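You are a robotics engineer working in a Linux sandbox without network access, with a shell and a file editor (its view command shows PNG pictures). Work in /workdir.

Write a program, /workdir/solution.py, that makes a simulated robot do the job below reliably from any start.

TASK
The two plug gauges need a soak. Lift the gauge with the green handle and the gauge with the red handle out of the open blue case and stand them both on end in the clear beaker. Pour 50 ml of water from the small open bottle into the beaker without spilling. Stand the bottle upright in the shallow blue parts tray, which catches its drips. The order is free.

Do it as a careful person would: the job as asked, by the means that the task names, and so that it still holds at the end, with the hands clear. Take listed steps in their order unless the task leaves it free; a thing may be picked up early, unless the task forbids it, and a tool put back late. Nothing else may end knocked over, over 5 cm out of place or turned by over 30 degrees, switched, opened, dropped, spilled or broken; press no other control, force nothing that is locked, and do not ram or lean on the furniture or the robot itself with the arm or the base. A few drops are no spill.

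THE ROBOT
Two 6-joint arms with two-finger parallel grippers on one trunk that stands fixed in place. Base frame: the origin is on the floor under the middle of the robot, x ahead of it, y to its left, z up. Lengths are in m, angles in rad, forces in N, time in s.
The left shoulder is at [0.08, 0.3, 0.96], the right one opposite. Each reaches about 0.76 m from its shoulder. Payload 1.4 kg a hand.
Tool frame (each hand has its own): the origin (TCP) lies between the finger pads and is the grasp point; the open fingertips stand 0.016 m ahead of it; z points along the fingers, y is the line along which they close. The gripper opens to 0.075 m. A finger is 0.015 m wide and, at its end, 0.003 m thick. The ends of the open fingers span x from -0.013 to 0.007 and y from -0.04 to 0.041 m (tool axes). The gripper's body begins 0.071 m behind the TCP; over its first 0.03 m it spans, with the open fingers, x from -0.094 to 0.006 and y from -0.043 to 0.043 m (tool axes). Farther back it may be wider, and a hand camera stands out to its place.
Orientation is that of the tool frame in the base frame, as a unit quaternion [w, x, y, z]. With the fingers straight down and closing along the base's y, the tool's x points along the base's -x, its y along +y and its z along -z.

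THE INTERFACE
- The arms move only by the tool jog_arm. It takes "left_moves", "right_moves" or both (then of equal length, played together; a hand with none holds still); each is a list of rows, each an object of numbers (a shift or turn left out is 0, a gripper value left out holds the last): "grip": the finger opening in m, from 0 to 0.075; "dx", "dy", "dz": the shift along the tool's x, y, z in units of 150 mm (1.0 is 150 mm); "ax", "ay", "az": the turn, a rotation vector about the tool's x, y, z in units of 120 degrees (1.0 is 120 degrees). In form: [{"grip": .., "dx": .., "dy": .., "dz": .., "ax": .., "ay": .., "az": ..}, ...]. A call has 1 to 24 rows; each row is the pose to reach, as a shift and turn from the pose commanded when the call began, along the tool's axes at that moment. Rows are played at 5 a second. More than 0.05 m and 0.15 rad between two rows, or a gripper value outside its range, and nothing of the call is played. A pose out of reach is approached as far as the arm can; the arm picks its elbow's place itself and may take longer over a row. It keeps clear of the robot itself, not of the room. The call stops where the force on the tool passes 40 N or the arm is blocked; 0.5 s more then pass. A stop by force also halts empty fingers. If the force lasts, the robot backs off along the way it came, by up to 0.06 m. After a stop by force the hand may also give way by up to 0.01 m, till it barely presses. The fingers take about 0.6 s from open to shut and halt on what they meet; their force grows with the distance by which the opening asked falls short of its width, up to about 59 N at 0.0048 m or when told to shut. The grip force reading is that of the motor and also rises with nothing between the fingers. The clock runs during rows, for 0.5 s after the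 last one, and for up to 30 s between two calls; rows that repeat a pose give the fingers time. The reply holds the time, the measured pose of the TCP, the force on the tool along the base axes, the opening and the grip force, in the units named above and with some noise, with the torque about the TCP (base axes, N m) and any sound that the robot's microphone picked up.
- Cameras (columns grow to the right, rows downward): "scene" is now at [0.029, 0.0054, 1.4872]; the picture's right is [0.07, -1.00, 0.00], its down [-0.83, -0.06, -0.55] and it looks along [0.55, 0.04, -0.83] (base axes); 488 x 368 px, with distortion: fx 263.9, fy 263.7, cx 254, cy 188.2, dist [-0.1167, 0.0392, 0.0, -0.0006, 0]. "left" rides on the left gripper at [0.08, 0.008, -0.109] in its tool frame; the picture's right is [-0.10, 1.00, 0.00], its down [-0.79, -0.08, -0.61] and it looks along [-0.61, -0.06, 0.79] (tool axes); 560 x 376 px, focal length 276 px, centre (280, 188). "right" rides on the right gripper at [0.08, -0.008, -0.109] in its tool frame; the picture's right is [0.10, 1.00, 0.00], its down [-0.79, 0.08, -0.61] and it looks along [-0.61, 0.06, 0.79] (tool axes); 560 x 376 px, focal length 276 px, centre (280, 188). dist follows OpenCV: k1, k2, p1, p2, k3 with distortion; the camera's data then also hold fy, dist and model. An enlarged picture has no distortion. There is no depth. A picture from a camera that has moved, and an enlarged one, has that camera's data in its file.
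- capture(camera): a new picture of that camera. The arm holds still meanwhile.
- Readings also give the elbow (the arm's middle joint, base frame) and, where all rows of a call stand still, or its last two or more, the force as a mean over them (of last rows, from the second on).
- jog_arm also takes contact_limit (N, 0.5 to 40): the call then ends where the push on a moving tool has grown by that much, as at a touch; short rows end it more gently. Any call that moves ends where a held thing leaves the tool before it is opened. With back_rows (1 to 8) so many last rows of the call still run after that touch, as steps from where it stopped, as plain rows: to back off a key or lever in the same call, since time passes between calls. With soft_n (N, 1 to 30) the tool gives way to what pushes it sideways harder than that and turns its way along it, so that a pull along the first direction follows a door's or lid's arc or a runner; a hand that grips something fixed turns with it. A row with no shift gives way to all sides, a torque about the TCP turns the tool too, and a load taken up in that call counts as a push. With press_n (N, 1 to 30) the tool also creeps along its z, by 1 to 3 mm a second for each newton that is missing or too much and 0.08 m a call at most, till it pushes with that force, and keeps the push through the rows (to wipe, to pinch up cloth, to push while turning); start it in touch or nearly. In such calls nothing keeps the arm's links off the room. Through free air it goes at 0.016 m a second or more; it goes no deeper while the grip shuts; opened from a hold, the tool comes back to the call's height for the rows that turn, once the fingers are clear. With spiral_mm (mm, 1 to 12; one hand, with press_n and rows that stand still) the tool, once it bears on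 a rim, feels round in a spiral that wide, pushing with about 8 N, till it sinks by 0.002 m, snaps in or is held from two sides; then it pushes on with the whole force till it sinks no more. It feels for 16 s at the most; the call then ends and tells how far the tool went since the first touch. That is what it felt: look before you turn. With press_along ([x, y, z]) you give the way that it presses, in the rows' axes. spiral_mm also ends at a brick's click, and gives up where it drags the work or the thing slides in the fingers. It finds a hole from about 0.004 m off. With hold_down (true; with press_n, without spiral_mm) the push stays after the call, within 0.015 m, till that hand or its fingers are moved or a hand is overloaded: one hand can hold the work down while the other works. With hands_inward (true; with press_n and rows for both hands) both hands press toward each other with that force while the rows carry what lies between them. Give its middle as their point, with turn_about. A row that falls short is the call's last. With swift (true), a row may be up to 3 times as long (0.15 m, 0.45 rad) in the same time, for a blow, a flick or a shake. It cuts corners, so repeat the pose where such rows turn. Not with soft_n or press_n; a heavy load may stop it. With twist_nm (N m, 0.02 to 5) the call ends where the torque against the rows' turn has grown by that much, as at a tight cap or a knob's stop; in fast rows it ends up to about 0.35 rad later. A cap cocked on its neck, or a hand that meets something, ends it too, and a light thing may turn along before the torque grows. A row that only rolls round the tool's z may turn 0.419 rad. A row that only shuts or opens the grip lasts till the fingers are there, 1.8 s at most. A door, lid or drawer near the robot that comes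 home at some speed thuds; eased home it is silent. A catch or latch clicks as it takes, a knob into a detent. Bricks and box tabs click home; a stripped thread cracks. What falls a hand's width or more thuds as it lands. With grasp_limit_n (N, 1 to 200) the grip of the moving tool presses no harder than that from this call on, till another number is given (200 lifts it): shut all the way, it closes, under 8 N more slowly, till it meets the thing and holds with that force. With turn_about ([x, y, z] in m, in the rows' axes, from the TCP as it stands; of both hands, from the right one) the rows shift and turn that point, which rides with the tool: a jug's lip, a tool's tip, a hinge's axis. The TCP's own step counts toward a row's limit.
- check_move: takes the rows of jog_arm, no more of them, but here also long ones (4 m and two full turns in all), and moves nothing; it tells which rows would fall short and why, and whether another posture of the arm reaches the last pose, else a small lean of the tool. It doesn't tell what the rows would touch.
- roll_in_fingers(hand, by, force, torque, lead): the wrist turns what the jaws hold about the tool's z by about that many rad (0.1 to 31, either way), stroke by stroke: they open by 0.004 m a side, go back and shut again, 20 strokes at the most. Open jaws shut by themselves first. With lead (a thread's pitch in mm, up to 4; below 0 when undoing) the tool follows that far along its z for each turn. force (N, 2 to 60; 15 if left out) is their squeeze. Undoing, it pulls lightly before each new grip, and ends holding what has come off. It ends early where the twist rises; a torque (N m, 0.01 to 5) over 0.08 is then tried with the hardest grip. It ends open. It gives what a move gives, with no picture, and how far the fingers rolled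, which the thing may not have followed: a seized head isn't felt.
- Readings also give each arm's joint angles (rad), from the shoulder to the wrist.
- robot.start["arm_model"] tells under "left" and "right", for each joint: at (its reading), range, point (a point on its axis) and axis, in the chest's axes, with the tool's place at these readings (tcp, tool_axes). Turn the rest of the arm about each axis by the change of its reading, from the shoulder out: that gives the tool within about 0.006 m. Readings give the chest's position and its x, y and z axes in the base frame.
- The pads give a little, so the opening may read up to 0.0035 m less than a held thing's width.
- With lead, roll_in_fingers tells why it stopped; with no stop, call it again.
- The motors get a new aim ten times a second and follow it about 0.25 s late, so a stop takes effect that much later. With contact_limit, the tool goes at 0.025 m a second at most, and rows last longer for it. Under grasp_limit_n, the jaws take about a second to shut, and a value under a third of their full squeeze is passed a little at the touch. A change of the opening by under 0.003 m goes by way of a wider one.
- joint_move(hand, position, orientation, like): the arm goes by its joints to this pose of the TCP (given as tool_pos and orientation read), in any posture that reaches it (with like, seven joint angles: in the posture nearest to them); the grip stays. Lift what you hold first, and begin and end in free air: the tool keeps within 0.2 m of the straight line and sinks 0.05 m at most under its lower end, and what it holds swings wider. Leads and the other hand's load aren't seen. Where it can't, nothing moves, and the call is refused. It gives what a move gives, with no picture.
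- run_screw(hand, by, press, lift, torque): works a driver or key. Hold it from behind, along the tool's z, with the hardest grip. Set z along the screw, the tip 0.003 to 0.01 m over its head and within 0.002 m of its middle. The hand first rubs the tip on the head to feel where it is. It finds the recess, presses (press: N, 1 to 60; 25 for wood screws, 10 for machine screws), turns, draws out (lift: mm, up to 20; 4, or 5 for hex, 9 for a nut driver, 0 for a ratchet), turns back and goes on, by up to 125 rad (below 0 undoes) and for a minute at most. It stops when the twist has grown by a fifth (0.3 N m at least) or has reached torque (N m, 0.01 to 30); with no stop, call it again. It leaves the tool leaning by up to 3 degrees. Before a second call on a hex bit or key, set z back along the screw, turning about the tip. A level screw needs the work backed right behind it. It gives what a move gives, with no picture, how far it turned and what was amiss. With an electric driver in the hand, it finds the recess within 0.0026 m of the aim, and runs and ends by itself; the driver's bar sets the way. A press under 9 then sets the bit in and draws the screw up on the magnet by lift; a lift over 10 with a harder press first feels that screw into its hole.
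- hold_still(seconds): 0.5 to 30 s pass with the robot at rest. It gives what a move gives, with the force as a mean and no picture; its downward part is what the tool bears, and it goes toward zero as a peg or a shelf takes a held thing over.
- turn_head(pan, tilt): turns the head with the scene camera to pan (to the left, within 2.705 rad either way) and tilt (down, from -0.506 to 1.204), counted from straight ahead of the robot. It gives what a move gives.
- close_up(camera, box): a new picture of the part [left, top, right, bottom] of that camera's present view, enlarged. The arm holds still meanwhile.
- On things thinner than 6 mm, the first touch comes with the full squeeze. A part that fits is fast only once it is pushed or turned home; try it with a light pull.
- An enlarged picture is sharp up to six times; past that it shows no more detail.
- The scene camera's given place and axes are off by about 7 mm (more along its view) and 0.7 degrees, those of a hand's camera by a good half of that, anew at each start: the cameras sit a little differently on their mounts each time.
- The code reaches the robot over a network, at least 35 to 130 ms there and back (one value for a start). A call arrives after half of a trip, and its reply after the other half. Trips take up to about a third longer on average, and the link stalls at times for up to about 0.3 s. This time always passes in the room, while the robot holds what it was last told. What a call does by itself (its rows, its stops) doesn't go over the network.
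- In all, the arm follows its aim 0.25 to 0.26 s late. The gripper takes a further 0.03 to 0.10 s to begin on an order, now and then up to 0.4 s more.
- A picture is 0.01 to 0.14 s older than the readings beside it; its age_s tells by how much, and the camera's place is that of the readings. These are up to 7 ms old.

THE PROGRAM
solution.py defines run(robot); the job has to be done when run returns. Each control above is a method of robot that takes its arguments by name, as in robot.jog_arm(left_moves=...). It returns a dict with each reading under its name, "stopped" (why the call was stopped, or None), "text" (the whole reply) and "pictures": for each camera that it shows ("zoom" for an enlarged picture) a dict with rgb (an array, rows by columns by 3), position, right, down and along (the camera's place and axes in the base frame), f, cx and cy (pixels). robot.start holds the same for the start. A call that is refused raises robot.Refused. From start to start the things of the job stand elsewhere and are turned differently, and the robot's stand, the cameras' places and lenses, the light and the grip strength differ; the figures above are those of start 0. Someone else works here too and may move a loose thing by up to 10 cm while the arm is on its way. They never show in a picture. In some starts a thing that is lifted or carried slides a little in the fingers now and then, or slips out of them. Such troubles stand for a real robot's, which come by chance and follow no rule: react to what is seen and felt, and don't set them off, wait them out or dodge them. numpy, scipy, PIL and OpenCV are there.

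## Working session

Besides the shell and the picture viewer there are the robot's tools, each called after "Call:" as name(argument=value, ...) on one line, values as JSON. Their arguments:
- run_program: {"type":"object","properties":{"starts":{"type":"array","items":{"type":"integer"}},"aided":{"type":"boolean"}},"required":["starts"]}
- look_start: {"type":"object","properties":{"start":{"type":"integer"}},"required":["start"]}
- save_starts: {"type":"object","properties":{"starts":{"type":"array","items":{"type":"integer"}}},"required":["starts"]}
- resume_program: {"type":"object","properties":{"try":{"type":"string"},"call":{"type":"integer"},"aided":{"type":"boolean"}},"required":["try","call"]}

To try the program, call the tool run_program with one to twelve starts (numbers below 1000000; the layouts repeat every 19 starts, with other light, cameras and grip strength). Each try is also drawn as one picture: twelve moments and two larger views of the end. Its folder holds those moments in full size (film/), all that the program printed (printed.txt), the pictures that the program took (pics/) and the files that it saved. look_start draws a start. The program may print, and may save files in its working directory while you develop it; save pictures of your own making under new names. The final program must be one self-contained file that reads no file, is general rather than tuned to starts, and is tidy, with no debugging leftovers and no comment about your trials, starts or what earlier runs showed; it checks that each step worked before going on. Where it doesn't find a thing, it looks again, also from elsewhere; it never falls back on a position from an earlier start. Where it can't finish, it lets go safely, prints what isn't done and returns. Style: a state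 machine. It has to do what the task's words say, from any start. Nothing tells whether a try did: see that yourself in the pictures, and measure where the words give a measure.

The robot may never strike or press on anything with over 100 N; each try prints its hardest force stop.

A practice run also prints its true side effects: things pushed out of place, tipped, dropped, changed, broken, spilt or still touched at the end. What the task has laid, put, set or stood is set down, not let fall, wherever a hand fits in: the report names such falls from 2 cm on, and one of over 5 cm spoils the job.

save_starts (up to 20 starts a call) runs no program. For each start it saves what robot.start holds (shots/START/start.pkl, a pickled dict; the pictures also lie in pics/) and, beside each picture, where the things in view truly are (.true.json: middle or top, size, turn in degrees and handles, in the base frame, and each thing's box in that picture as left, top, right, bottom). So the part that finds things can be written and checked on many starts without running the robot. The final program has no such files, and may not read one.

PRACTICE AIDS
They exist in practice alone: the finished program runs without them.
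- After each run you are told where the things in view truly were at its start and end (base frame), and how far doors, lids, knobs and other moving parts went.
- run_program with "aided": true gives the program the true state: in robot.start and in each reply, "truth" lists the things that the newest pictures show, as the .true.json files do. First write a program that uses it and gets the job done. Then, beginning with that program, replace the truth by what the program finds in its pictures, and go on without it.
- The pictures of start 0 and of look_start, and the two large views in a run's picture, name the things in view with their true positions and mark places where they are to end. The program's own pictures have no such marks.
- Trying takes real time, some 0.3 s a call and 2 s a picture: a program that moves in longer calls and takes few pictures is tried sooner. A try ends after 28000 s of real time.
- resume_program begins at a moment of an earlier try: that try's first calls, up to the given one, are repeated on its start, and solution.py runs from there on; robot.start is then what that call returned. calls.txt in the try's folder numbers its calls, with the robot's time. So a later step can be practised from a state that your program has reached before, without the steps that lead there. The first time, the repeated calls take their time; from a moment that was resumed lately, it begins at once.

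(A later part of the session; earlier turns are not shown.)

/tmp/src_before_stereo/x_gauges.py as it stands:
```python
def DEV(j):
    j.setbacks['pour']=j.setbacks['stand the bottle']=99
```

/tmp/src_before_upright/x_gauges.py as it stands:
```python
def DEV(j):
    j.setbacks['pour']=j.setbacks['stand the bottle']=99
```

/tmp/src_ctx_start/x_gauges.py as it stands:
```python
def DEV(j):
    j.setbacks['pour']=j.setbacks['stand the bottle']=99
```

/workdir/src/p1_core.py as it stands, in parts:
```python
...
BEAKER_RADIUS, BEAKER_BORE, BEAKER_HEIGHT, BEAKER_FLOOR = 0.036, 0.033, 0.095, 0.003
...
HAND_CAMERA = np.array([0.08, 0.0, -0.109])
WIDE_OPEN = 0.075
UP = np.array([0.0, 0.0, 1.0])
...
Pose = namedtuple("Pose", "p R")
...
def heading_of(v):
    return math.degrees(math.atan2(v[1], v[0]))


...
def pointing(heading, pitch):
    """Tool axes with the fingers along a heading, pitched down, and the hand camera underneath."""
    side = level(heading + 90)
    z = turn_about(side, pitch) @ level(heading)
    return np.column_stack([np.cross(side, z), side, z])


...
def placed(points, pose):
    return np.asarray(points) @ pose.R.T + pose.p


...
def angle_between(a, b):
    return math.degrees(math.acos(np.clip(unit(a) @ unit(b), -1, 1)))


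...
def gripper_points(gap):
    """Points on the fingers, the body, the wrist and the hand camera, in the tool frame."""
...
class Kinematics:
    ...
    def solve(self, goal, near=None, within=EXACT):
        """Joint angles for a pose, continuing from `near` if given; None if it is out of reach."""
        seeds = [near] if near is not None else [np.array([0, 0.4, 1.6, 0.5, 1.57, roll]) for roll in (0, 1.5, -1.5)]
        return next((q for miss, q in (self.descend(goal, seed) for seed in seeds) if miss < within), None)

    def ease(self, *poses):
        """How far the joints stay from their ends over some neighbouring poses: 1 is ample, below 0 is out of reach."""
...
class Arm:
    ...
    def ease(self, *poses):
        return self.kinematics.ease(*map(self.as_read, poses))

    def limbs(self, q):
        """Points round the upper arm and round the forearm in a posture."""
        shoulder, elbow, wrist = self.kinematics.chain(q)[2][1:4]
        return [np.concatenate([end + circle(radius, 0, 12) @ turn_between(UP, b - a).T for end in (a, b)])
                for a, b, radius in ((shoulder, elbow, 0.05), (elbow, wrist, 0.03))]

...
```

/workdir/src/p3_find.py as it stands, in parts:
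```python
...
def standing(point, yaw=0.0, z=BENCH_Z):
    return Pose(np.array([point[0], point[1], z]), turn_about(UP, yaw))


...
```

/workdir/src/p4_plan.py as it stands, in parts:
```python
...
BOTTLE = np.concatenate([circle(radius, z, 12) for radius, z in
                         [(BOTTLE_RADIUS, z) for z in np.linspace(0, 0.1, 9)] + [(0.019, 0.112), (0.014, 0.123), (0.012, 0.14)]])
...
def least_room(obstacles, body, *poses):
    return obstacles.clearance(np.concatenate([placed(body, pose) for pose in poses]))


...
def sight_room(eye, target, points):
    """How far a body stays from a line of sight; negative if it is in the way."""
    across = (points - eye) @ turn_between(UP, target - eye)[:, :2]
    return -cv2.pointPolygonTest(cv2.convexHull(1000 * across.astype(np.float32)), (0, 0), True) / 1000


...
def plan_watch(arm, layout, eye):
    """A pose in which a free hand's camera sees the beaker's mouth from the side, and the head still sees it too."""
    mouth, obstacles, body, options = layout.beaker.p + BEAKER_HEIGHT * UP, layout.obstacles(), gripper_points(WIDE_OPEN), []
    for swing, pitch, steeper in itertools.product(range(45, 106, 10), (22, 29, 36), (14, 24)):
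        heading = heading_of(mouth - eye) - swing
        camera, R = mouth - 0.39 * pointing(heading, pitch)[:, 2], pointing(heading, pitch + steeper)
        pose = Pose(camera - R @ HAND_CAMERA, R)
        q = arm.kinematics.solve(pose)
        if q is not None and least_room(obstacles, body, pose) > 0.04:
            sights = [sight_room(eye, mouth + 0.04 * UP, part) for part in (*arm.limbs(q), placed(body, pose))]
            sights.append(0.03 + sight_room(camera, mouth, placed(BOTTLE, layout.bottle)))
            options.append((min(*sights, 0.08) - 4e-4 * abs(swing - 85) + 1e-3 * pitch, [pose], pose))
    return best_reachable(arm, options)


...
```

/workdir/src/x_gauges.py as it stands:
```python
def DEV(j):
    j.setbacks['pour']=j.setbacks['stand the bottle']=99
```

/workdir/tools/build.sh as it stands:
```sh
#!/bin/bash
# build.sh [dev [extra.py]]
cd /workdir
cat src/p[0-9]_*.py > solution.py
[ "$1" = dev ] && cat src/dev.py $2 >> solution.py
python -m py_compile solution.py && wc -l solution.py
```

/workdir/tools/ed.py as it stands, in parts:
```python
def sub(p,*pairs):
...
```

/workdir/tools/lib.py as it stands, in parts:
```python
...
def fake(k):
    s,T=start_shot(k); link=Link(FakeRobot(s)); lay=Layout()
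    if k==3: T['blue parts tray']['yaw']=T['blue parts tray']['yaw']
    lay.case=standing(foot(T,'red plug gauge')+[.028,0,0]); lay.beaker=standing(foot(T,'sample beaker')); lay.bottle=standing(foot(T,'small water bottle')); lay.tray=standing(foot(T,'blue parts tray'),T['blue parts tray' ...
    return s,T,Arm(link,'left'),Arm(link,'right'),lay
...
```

```bash
cd /workdir && cat /tmp/b3.py; cat tools/lib.py; cat tools/ed.py tools/lg.sh
```

```text
exec(open('/workdir/tools/lib.py').read())
from multiprocessing import Pool
def one(k):
    s,T,L,A,lay=fake(k); eye=np.array(s['pictures']['scene']['position']); t0=time.time()
    high,near,grip=plan_bottle_grip(L,lay); held=seen_from(grip,lay.bottle); lay.bottle=None
    path=plan_pour(L,lay,held,eye); t1=time.time()-t0
    q=L.kinematics.solve(path.at(90)); poses=[path.at(t) for t in (0,20,40,55,80,97)]
    sight=min(sight_room(eye,lay.beaker.p+.025*level(0),p) for p in L.limbs(q)+[placed(path.body,p) for p in poses[-2:]])
    out=f'{k} {hp(grip.R)} bk {lay.beaker.p[:2].round(2)} pour {path.toward} {path.skew} e{L.ease(*poses):.1f} sight {1000*sight:.0f} stream {1000*path.stream_room():.0f} lift {1000*path.lifts[6]:.0f} {t1:.1f}s'
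    lay.bottle=standing(lay.tray.p); w=plan_watch(L,lay,eye)
    if w is None: return out+' no watch'
    cam=placed(HAND_CAMERA,w); mouth=lay.beaker.p+.095*UP; q=L.kinematics.solve(w); B=placed(gripper_points(.075),w)
    out+=f' | watch {hp(w.R)} el {90-angle_between(cam-mouth,UP):.0f} rays {angle_between(cam-mouth,eye-mouth):.0f} e{L.ease(w):.1f} head {1000*min(sight_room(eye,mouth+.04*UP,p) for p in (*L.limbs(q),B)):.0f} bottle {1000*sight_room(cam,mouth,placed(BOTTLE,lay.bottle)):.0f} axis {1000*np.hypot(*(B-mouth)[:,:2].T).min():.0f}'
    return out
with Pool(2) as p: print('\n'.join(p.map(one,range(19))))
import sys,glob,pickle,json,os,time
def _load(*parts):
    src=''.join(open(f'/workdir/src/{p}.py').read() for p in parts)
    exec(compile(src,'parts','exec'),globals())
_load(*[os.path.basename(f)[:-3] for f in sorted(glob.glob('/workdir/src/p[0-9]_*.py'))])
np.set_printoptions(precision=4,suppress=True,linewidth=200)
def start_shot(k):
    s=pickle.load(open(f'/workdir/shots/{k}/start.pkl','rb'))
    t=json.load(open(glob.glob(f'/workdir/shots/{k}/pics/*scene*.true.json')[0]))
    return s,{x['name']:x for x in t['things']}
def shots(run):
    S=pickle.load(open(glob.glob(f'/workdir/runs/{run}/shots.pkl')[0],'rb')); T={}
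    for s in S:
        T.update(s['truth']); s['all']=dict(T)
        if isinstance(s['pic']['rgb'],bytes): s['pic']['rgb']=cv2.imdecode(np.frombuffer(s['pic']['rgb'],np.uint8),1)[...,::-1]
    return S
def foot(T,n): return np.array([*T[n]['centre'][:2],0.88])
def tool_of(s):
    r=s['read']; c=s['cam']; w,x,y,z=r[c+'_orientation']
    return Pose(np.array(r[c+'_tool_pos']),Rotation.from_quat([x,y,z,w]).as_matrix())
def draw(view,pts,col=(0,255,255),img=None,sc=1):
    if img is None: img=cv2.resize(np.clip(view.rgb[...,::-1],0,255).astype(np.uint8),None,fx=sc,fy=sc,interpolation=cv2.INTER_CUBIC).copy()
    for u,v in view.project(np.reshape(pts,(-1,3))):
        if abs(u)<5000 and abs(v)<5000: cv2.circle(img,(int(((u+.5)*sc-.5)*16),int(((v+.5)*sc-.5)*16)),12,col,-1,cv2.LINE_AA,4)
    return img
def mont(out,ims,cols,sc=1):
    ims=[cv2.resize(a,None,fx=sc,fy=sc,interpolation=cv2.INTER_AREA) for a in ims]
    H=max(a.shape[0] for a in ims);W=max(a.shape[1] for a in ims)
    M=np.zeros((-(-len(ims)//cols)*H,cols*W,3),np.uint8)
    for i,a in enumerate(ims): M[i//cols*H:i//cols*H+a.shape[0],i%cols*W:i%cols*W+a.shape[1]]=a if a.ndim==3 else a[...,None]
    cv2.imwrite(out,M)
def edges_of(view,image,outline,pose,reach,least):
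    points,normals=np.hsplit(outline(view,pose),[3]); W=placed(points,pose); px=view.project(W)
    st=np.arange(-reach-3,reach+3.1,.25); s=px[:,None]+normals[:,None]*st[:,None]
    val=ndimage.map_coordinates(image,[s[...,1],s[...,0]],order=1,mode='nearest')
    f=-14*ndimage.gaussian_filter1d(val,4,axis=1,order=1,mode='nearest'); f[:,abs(st)>reach]=0
    b=np.argmax(f*(1-.4*abs(st)/reach),1); ok=(f.max(1)>least)&view.shows(W,2)
    return W[ok],normals[ok],(px+normals*st[b][:,None])[ok]
def beaker_axis(T):
    b=T['sample beaker']; return foot(T,'sample beaker')-0.002*level(b['yaw']+180)
def pnp(view,T,init=None,use='KBTCG'):
    import copy
    r,g,b=cv2.split(np.log(cv2.GaussianBlur(view.rgb,(0,0),.6)+8)); tint=np.clip(np.minimum((g-r)/.12-.35,(b-g)/.05+2.5),0,1)
    C=foot(T,'red plug gauge')+[.028,0,0] if 'blue gauge case' not in T else foot(T,'blue gauge case')
    M=[]
    if 'K' in use: M+=[(-view.shade(),band_outline(FOOT_RING),standing(beaker_axis(T)),.1)]
    if 'B' in use: M+=[(view.paint('label'),label_outline,standing(foot(T,'small water bottle')),.3)]
    if 'T' in use and 'blue parts tray' in T: M+=[(tint,silhouette(TRAY),standing(foot(T,'blue parts tray'),T['blue parts tray']['yaw']),.3)]
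    if 'C' in use: M+=[(view.paint('case'),silhouette(corners(CASE_SIZE,CASE_BOX)),standing(C),.3)]
    if 'G' in use: M+=[(view.paint(c),silhouette(HANDLE),Pose(np.array(T[c+' plug gauge']['centre'])+[0,.012,0],turn_about(UP,-90)),.3) for c in('red','green')]
    M=[m for m in M if relative(m[2].p,view.pose)[2]>0.08]
    v=copy.copy(view); p0=view.pose; x=np.zeros(6) if init is None else np.r_[0,0,0,init]
    def setp(x): v.pose=Pose(p0.p+x[:3],turn(x[3:])@p0.R)
    for reach in (14,8,5,3,2):
        setp(x); E=[edges_of(v,im,o,p,reach,l) for im,o,p,l in M]; W,N,P=(np.concatenate(e) for e in zip(*E))
        def res(x): setp(x); return np.r_[((v.project(W)-P)*N).sum(1)/max(reach/4,.7),x[:3]/.02]
        x=least_squares(res,x,loss='cauchy',x_scale=.01).x
    r=res(x); return v,x,(abs(r)<2).sum(),np.concatenate([placed(o(v,p)[:,:3],p) for im,o,p,l in M])
class FakeRobot:
    Refused=RuntimeError
    def __init__(s,start): s.start=start
def fake(k):
    s,T=start_shot(k); link=Link(FakeRobot(s)); lay=Layout()
    if k==3: T['blue parts tray']['yaw']=T['blue parts tray']['yaw']
    lay.case=standing(foot(T,'red plug gauge')+[.028,0,0]); lay.beaker=standing(foot(T,'sample beaker')); lay.bottle=standing(foot(T,'small water bottle')); lay.tray=standing(foot(T,'blue parts tray'),T['blue parts tray']['yaw'])
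    return s,T,Arm(link,'left'),Arm(link,'right'),lay
def hp(R): return f"{heading_of(R[:,2]):.0f}/{-math.degrees(math.asin(R[2,2])):.0f}"
def hv(s):
    v=View(s['pic']); tool=tool_of(s); err=Pose(*s['error']); true=Pose(tool.p+err.p,err.R@tool.R)
    v.pose=composed(true,shifted(seen_from(tool,v.pose),s['misfit'])); return v,true
def lay_of(s):
    lay=Layout()
    for k,p in s['lay'].items(): setattr(lay,k,p and Pose(*p))
    return lay
def sub(p,*pairs):
    p='/workdir/src/'+p+'.py'; s=open(p).read()
    for a,b in pairs:
        if isinstance(a,tuple):
            i=s.index(a[0]); j=s.index(a[1],i) if a[1] else len(s); s=s[:i]+b+s[j:]
        else:
            assert a in s,a; s=s.replace(a,b)
    open(p,'w').write(s)
#!/bin/bash
# short log of runs
for d in "$@"; do for r in /workdir/runs/$d; do echo "#### $r"; grep -v "fit_rim\|fit_foot_ring\|fit_standing_bottle\|fit_held_bottle\|== survey\|fit_fingertips\|== right_b\|== pour\|== tip_b" $r/log.txt | sed 's/ stand the//; s/ gauge$//; s/case \[.*//' | cut -c1-${W:-175}; done; done
```

```bash
cd /workdir && cat > /tmp/b4.py <<'EOF'
exec(open('/workdir/tools/lib.py').read())
from multiprocessing import Pool
def one(k):
    s,T,L,A,lay=fake(k); eye=np.array(s['pictures']['scene']['position']); lay.bottle=standing(lay.tray.p)
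    mouth, obstacles, body = lay.beaker.p + BEAKER_HEIGHT * UP, lay.obstacles(), gripper_points(WIDE_OPEN)
    res=[]
    for swing,pitch,steeper,dist in itertools.product(range(45,126,10),(15,22,29,36),(14,24,34),(0.3,0.39)):
        heading = heading_of(mouth - eye) - swing
        camera, R = mouth - dist * pointing(heading, pitch)[:, 2], pointing(heading, pitch + steeper)
        pose = Pose(camera - R @ HAND_CAMERA, R)
        e=L.ease(pose)
        if e>0.05:
            q=L.kinematics.solve(pose); B=placed(body,pose)
            room=least_room(obstacles,body,pose)
            if room<0.04: continue
            head=min(sight_room(eye, mouth + 0.04 * UP, part) for part in (*L.limbs(q), B))
            bot=sight_room(camera, mouth, placed(BOTTLE, lay.bottle))
            ang=angle_between(camera-mouth,eye-mouth)
            if head>0.04 and bot>0.01: res.append((round(ang),swing,pitch,steeper,dist,round(e,1),round(1000*head),round(1000*bot),round(1000*room),round(1000*np.hypot(*(B-mouth)[:,:2].T).min())))
    res.sort(reverse=True)
    return f'{k} bk {lay.beaker.p[:2].round(2)} tray {lay.tray.p[:2].round(2)} n {len(res)} '+str(res[:2])+' far '+str([r for r in res if r[4]>0.35][:1])
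with Pool(2) as p: print('\n'.join(p.map(one,range(19))))
EOF
time python /tmp/b4.py
```

```text
0 bk [ 0.53 -0.  ] tray [0.43 0.25] n 41 [(64, 75, 22, 34, 0.3, np.float64(0.4), 92, 63, 49, 104), (64, 75, 22, 24, 0.3, np.float64(0.9), 107, 63, 45, 116)] far [(62, 65, 15, 14, 0.39, 1.0, 192, 25, 63, 227)]
1 bk [0.46 0.07] tray [0.43 0.21] n 45 [(64, 75, 22, 14, 0.3, 1.0, 113, 16, 53, 128), (62, 65, 15, 34, 0.39, 1.0, 167, 32, 74, 211)] far [(62, 65, 15, 34, 0.39, 1.0, 167, 32, 74, 211)]
2 bk [0.47 0.02] tray [0.44 0.25] n 65 [(75, 85, 15, 24, 0.3, 1.0, 135, 15, 42, 138), (75, 85, 15, 14, 0.3, 1.0, 136, 15, 42, 140)] far [(69, 75, 15, 14, 0.39, np.float64(0.6), 210, 27, 60, 227)]
3 bk [0.42 0.05] tray [0.38 0.24] n 56 [(69, 85, 22, 14, 0.3, 1.0, 124, 25, 62, 128), (69, 75, 15, 24, 0.39, np.float64(0.1), 203, 22, 41, 225)] far [(69, 75, 15, 24, 0.39, np.float64(0.1), 203, 22, 41, 225)]
4 bk [0.61 0.03] tray [0.46 0.14] n 27 [(69, 75, 15, 14, 0.3, np.float64(0.3), 126, 95, 61, 140), (62, 65, 15, 34, 0.39, 1.0, 167, 70, 59, 211)] far [(62, 65, 15, 34, 0.39, 1.0, 167, 70, 59, 211)]
5 bk [0.44 0.1 ] tray [0.42 0.24] n 53 [(70, 85, 22, 14, 0.3, np.float64(0.9), 124, 14, 53, 128), (69, 75, 15, 34, 0.39, np.float64(0.6), 189, 29, 73, 211)] far [(69, 75, 15, 34, 0.39, np.float64(0.6), 189, 29, 73, 211)]
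6 bk [ 0.46 -0.  ] tray [0.42 0.18] n 44 [(70, 85, 22, 14, 0.3, np.float64(0.1), 124, 31, 59, 128), (64, 75, 22, 14, 0.3, 1.0, 113, 23, 60, 128)] far [(63, 65, 15, 24, 0.39, 1.0, 180, 22, 44, 225)]
7 bk [0.51 0.03] tray [0.44 0.22] n 41 [(69, 75, 15, 14, 0.3, 1.0, 126, 13, 51, 140), (64, 75, 22, 24, 0.3, 1.0, 106, 34, 52, 116)] far [(57, 65, 22, 24, 0.39, 1.0, 160, 33, 62, 199)]
8 bk [0.43 0.06] tray [0.43 0.24] n 54 [(70, 85, 22, 14, 0.3, np.float64(0.2), 124, 28, 56, 128), (69, 75, 15, 34, 0.39, np.float64(0.4), 189, 44, 46, 211)] far [(69, 75, 15, 34, 0.39, np.float64(0.4), 189, 44, 46, 211)]
9 bk [0.41 0.07] tray [0.39 0.21] n 48 [(69, 75, 15, 34, 0.39, np.float64(0.3), 189, 14, 78, 211), (64, 85, 29, 24, 0.3, np.float64(0.1), 101, 20, 45, 92)] far [(69, 75, 15, 34, 0.39, np.float64(0.3), 189, 14, 78, 211)]
10 bk [0.57 0.1 ] tray [0.46 0.24] n 28 [(64, 75, 22, 14, 0.3, np.float64(0.8), 113, 43, 56, 128), (57, 65, 22, 34, 0.39, np.float64(0.1), 149, 25, 47, 188)] far [(57, 65, 22, 34, 0.39, np.float64(0.1), 149, 25, 47, 188)]
11 bk [ 0.53 -0.01] tray [0.43 0.2 ] n 38 [(69, 75, 15, 24, 0.3, 1.0, 121, 46, 47, 138), (69, 75, 15, 14, 0.3, 1.0, 126, 46, 50, 140)] far [(62, 65, 15, 14, 0.39, 1.0, 193, 17, 60, 227)]
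12 bk [0.48 0.01] tray [0.44 0.24] n 64 [(75, 85, 15, 24, 0.3, 1.0, 135, 13, 44, 138), (75, 85, 15, 14, 0.3, 1.0, 136, 13, 48, 140)] far [(69, 75, 15, 14, 0.39, np.float64(0.7), 210, 23, 60, 227)]
13 bk [0.6  0.11] tray [0.46 0.13] n 45 [(69, 75, 15, 34, 0.3, 1.0, 108, 98, 79, 124), (69, 75, 15, 24, 0.3, 1.0, 122, 98, 79, 138)] far [(61, 65, 15, 34, 0.39, 1.0, 167, 84, 81, 211)]
14 bk [0.52 0.  ] tray [0.37 0.2 ] n 39 [(69, 75, 15, 34, 0.3, 1.0, 106, 84, 42, 124), (69, 75, 15, 24, 0.3, 1.0, 121, 84, 55, 138)] far [(62, 65, 15, 14, 0.39, 1.0, 192, 47, 60, 227)]
15 bk [0.53 0.01] tray [0.39 0.28] n 49 [(69, 75, 15, 24, 0.39, np.float64(0.7), 205, 58, 50, 225), (69, 75, 15, 14, 0.39, np.float64(0.5), 210, 58, 71, 227)] far [(69, 75, 15, 24, 0.39, np.float64(0.7), 205, 58, 50, 225)]
16 bk [ 0.55 -0.01] tray [0.53 0.15] n 33 [(64, 75, 22, 14, 0.3, np.float64(0.6), 113, 14, 53, 128), (62, 65, 15, 34, 0.39, 1.0, 167, 24, 57, 211)] far [(62, 65, 15, 34, 0.39, 1.0, 167, 24, 57, 211)]
17 bk [0.55 0.03] tray [0.43 0.16] n 33 [(69, 75, 15, 14, 0.3, 1.0, 126, 68, 42, 140), (64, 75, 22, 14, 0.3, np.float64(0.8), 113, 74, 60, 128)] far [(62, 65, 15, 34, 0.39, 1.0, 167, 41, 40, 211)]
18 bk [0.55 0.06] tray [0.43 0.21] n 36 [(69, 75, 15, 24, 0.39, np.float64(0.4), 206, 45, 46, 225), (64, 75, 22, 14, 0.3, 1.0, 113, 53, 59, 128)] far [(69, 75, 15, 24, 0.39, np.float64(0.4), 206, 45, 46, 225)]
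real	0m40.647s
user	1m16.942s
sys	0m0.203s
```

```bash
cd /workdir && cat > /tmp/e5.py <<'EOF'
exec(open('/workdir/tools/ed.py').read())
sub('p4_plan',
("itertools.product(range(45, 106, 10), (22, 29, 36), (14, 24)):","itertools.product(range(40, 81, 8), (18, 24, 31), (16, 28)):"),
("""options.append((min(*sights, 0.08) - 4e-4 * abs(swing - 85) + 1e-3 * pitch, [pose], pose))""",
 """options.append((min(*sights, 0.055) + 1e-3 * min(swing, 66) + 5e-4 * pitch, [pose], pose))"""),
("mouth - 0.39 * pointing","mouth - 0.37 * pointing"))
EOF
python /tmp/e5.py && time python /tmp/b3.py
```

```text
0 16/24 bk [ 0.53 -0.  ] pour -110 38 e0.9 sight 18 stream 17 lift 25 3.9s | watch -65/40 el 24 rays 55 e1.0 head 148 bottle 67 axis 185
1 -52/28 bk [0.46 0.07] pour -100 30 e1.0 sight 14 stream 17 lift 25 3.6s | watch -57/47 el 31 rays 51 e0.8 head 128 bottle 49 axis 154
2 34/20 bk [0.47 0.02] pour -100 30 e1.0 sight 11 stream 35 lift 25 3.0s | watch -61/47 el 31 rays 50 e1.0 head 126 bottle 99 axis 154
3 -41/24 bk [0.42 0.05] pour -95 30 e1.0 sight 5 stream 18 lift 25 2.3s | watch -57/47 el 31 rays 50 e1.0 head 122 bottle 77 axis 154
4 -17/28 bk [0.61 0.03] pour -105 53 e0.4 sight 7 stream 19 lift 30 2.8s | watch -63/34 el 18 rays 59 e1.0 head 163 bottle 70 axis 202
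5 12/24 bk [0.44 0.1 ] pour -90 30 e1.0 sight 8 stream 18 lift 25 2.5s | watch -53/47 el 31 rays 50 e0.8 head 124 bottle 64 axis 154
6 -29/24 bk [ 0.46 -0.  ] pour -110 30 e1.0 sight 10 stream 18 lift 25 2.2s | watch -66/47 el 31 rays 50 e0.9 head 126 bottle 58 axis 154
7 -33/24 bk [0.51 0.03] pour -100 38 e1.0 sight 17 stream 17 lift 25 2.3s | watch -62/40 el 24 rays 55 e1.0 head 147 bottle 40 axis 185
8 -13/28 bk [0.43 0.06] pour -100 30 e1.0 sight 9 stream 17 lift 25 2.8s | watch -60/40 el 24 rays 55 e1.0 head 144 bottle 80 axis 185
9 11/24 bk [0.41 0.07] pour -95 30 e1.0 sight 7 stream 18 lift 25 2.9s | watch -57/40 el 24 rays 56 e1.0 head 143 bottle 43 axis 185
10 8/24 bk [0.57 0.1 ] pour -100 38 e1.0 sight 22 stream 17 lift 25 3.5s | watch -57/40 el 24 rays 55 e1.0 head 149 bottle 30 axis 185
11 -10/20 bk [ 0.53 -0.01] pour -110 38 e1.0 sight 13 stream 20 lift 25 3.7s | watch -67/40 el 24 rays 55 e1.0 head 148 bottle 51 axis 185
12 -20/24 bk [0.48 0.01] pour -105 30 e1.0 sight 12 stream 18 lift 25 3.2s | watch -62/47 el 31 rays 50 e1.0 head 127 bottle 92 axis 154
13 -3/24 bk [0.6  0.11] pour -90 53 e1.0 sight 18 stream 21 lift 28 3.5s | watch -53/40 el 24 rays 55 e1.0 head 150 bottle 87 axis 185
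14 -43/24 bk [0.52 0.  ] pour -110 38 e1.0 sight 16 stream 17 lift 25 3.8s | watch -66/40 el 24 rays 55 e1.0 head 148 bottle 67 axis 185
15 10/24 bk [0.53 0.01] pour -105 38 e0.9 sight 15 stream 17 lift 25 3.8s | watch -62/40 el 24 rays 55 e1.0 head 147 bottle 75 axis 185
16 -2/24 bk [ 0.55 -0.01] pour -110 45 e1.0 sight 14 stream 16 lift 25 4.2s | watch -66/40 el 24 rays 55 e1.0 head 149 bottle 36 axis 185
17 -39/24 bk [0.55 0.03] pour -105 45 e1.0 sight 17 stream 16 lift 25 4.4s | watch -64/40 el 24 rays 55 e1.0 head 149 bottle 49 axis 185
18 -45/28 bk [0.55 0.06] pour -90 53 e1.0 sight 13 stream 19 lift 30 3.8s | watch -57/40 el 24 rays 55 e1.0 head 149 bottle 35 axis 185
real	0m38.334s
user	1m9.390s
sys	0m0.802s
```

```bash
cd /workdir && tools/build.sh dev src/x_gauges.py
```

```text
1935 solution.py
```

Call:
run_program(starts=[7,4], aided=true)

```text
start 7: the program ran to its end; ended at 312 s after 220 calls; force stops 0; side effects: none; picture: runs/024_start7/film.png
truly, at the start (base frame, m): green plug gauge middle [0.541, -0.15, 0.89], turned 180.0 degrees; sample beaker middle [0.514, 0.028, 0.927], turned -173.0 degrees; red plug gauge middle [0.491, -0.15, 0.89], turned 180.0 degrees; small water bottle middle [0.608, 0.267, 0.95], turned -166.0 degrees; parts tray top [0.435, 0.218, 0.884], turned 84.0 degrees; blue parts tray middle [0.435, 0.218, 0.889], turned 84.0 degrees; water bottle cap middle [0.45, 0.45, 0.887], turned -180.0 degrees; gauge case catch middle [0.449, -0.128, 0.905], slid to 0.022 (shut 0.0, open 0.022); blue gauge case middle [0.519, -0.15, 0.894], turned -180.0 degrees; gauge case lid middle [0.606, -0.151, 0.971], turned to 105.0 degrees (shut 0.0, open 105.0); belt speed dial middle [0.545, 0.59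, 0.946], turned to 0.0 degrees (shut -90.0, open 90.0)
truly, at the end (base frame, m): green plug gauge middle [0.504, 0.023, 0.924], turned 93.0 degrees; sample beaker middle [0.514, 0.028, 0.927], turned -173.0 degrees; red plug gauge middle [0.525, 0.036, 0.924], turned 165.0 degrees; small water bottle middle [0.608, 0.267, 0.95], turned -166.0 degrees; parts tray top [0.435, 0.218, 0.884], turned 84.0 degrees; belt emergency stop middle [0.455, 0.59, 0.961], slid to 0.0 (shut 0.0, open 0.008); water bottle cap middle [0.45, 0.45, 0.887], turned -180.0 degrees; belt speed dial middle [0.545, 0.59, 0.946], turned to 0.0 degrees (shut -90.0, open 90.0); blue parts tray middle [0.435, 0.218, 0.889], turned 84.0 degrees; right lane switch middle [0.545, 0.685, 0.943], turned to 0.0 degrees (shut -45.0, open 45.0); gauge case catch middle [0.449, -0.127, 0.905], slid to 0.022 (shut 0.0, open 0.022)
truly, parts that move: gauge case catch slides from 0 (shut) to 22 (open) mm: 22 at the start, 22 to 22 on the way, 22 at the end; gauge case lid turns from 0 (shut) to 105 (open) degrees: 105 at the start, 105 to 105 on the way, 105 at the end; belt speed dial turns from -90 (shut) to 90 (open) degrees: 0 at the start, 0 to 0 on the way, 0 at the end; right lane switch turns from -45 (shut) to 45 (open) degrees: 0 at the start, 0 to 0 on the way, 0 at the end; belt emergency stop slides from 0 (shut) to 8 (open) mm: 0 at the start, 0 to 0 on the way, 0 at the end
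Setback in 'stand the red gauge': the hand's camera does not see the beaker where it was
Setback in 'look round': the right arm stopped short: stopped in row 3 (right hand): the held thing left the tool; the commanded pose is now the measured one
0 ml are in the beaker. Not done: pour, stand the bottle.

start 4: the program ran to its end; ended at 310 s after 234 calls; force stops 0; side effects: none; picture: runs/024_start4/film.png
truly, at the start (base frame, m): green plug gauge middle [0.591, -0.2, 0.89], turned 180.0 degrees; sample beaker middle [0.61, 0.029, 0.927], turned -43.0 degrees; red plug gauge middle [0.541, -0.2, 0.89], turned 180.0 degrees; small water bottle middle [0.615, 0.133, 0.95], turned -118.0 degrees; parts tray top [0.461, 0.14, 0.884], turned 84.0 degrees; blue parts tray middle [0.461, 0.14, 0.889], turned 84.0 degrees; gauge case catch middle [0.499, -0.178, 0.905], slid to 0.022 (shut 0.0, open 0.022); blue gauge case middle [0.569, -0.2, 0.894], turned -180.0 degrees; belt emergency stop middle [0.505, 0.54, 0.961], slid to 0.0 (shut 0.0, open 0.008); gauge case lid middle [0.656, -0.201, 0.971], turned to 105.0 degrees (shut 0.0, open 105.0); belt speed dial middle [0.595, 0.54, 0.946], turned to 0.0 degrees (shut -90.0, open 90.0); right lane switch middle [0.595, 0.635, 0.943], turned to 0.0 degrees (shut -45.0, open 45.0)
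truly, at the end (base frame, m): green plug gauge middle [0.604, 0.022, 0.924], turned 96.0 degrees; sample beaker middle [0.61, 0.029, 0.927], turned -43.0 degrees; red plug gauge middle [0.622, 0.036, 0.924], turned 107.0 degrees; small water bottle middle [0.615, 0.133, 0.95], turned -118.0 degrees; parts tray top [0.461, 0.14, 0.884], turned 84.0 degrees; belt emergency stop middle [0.505, 0.54, 0.961], slid to 0.0 (shut 0.0, open 0.008); water bottle cap middle [0.5, 0.4, 0.887], turned -180.0 degrees; belt speed dial middle [0.595, 0.54, 0.946], turned to 0.0 degrees (shut -90.0, open 90.0); right lane switch middle [0.595, 0.635, 0.943], turned to 0.0 degrees (shut -45.0, open 45.0); gauge case catch middle [0.5, -0.178, 0.905], slid to 0.022 (shut 0.0, open 0.022)
truly, parts that move: gauge case catch slides from 0 (shut) to 22 (open) mm: 22 at the start, 22 to 22 on the way, 22 at the end; belt emergency stop slides from 0 (shut) to 8 (open) mm: 0 at the start, 0 to 0 on the way, 0 at the end; gauge case lid turns from 0 (shut) to 105 (open) degrees: 105 at the start, 105 to 105 on the way, 105 at the end; belt speed dial turns from -90 (shut) to 90 (open) degrees: 0 at the start, 0 to 0 on the way, 0 at the end; right lane switch turns from -45 (shut) to 45 (open) degrees: 0 at the start, 0 to 0 on the way, 0 at the end
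Setback in 'stand the green gauge': the right arm stopped short: stopped in row 3 (right hand): the held thing left the tool; the commanded pose is now the measured one
0 ml are in the beaker. Not done: pour, stand the bottle.
```

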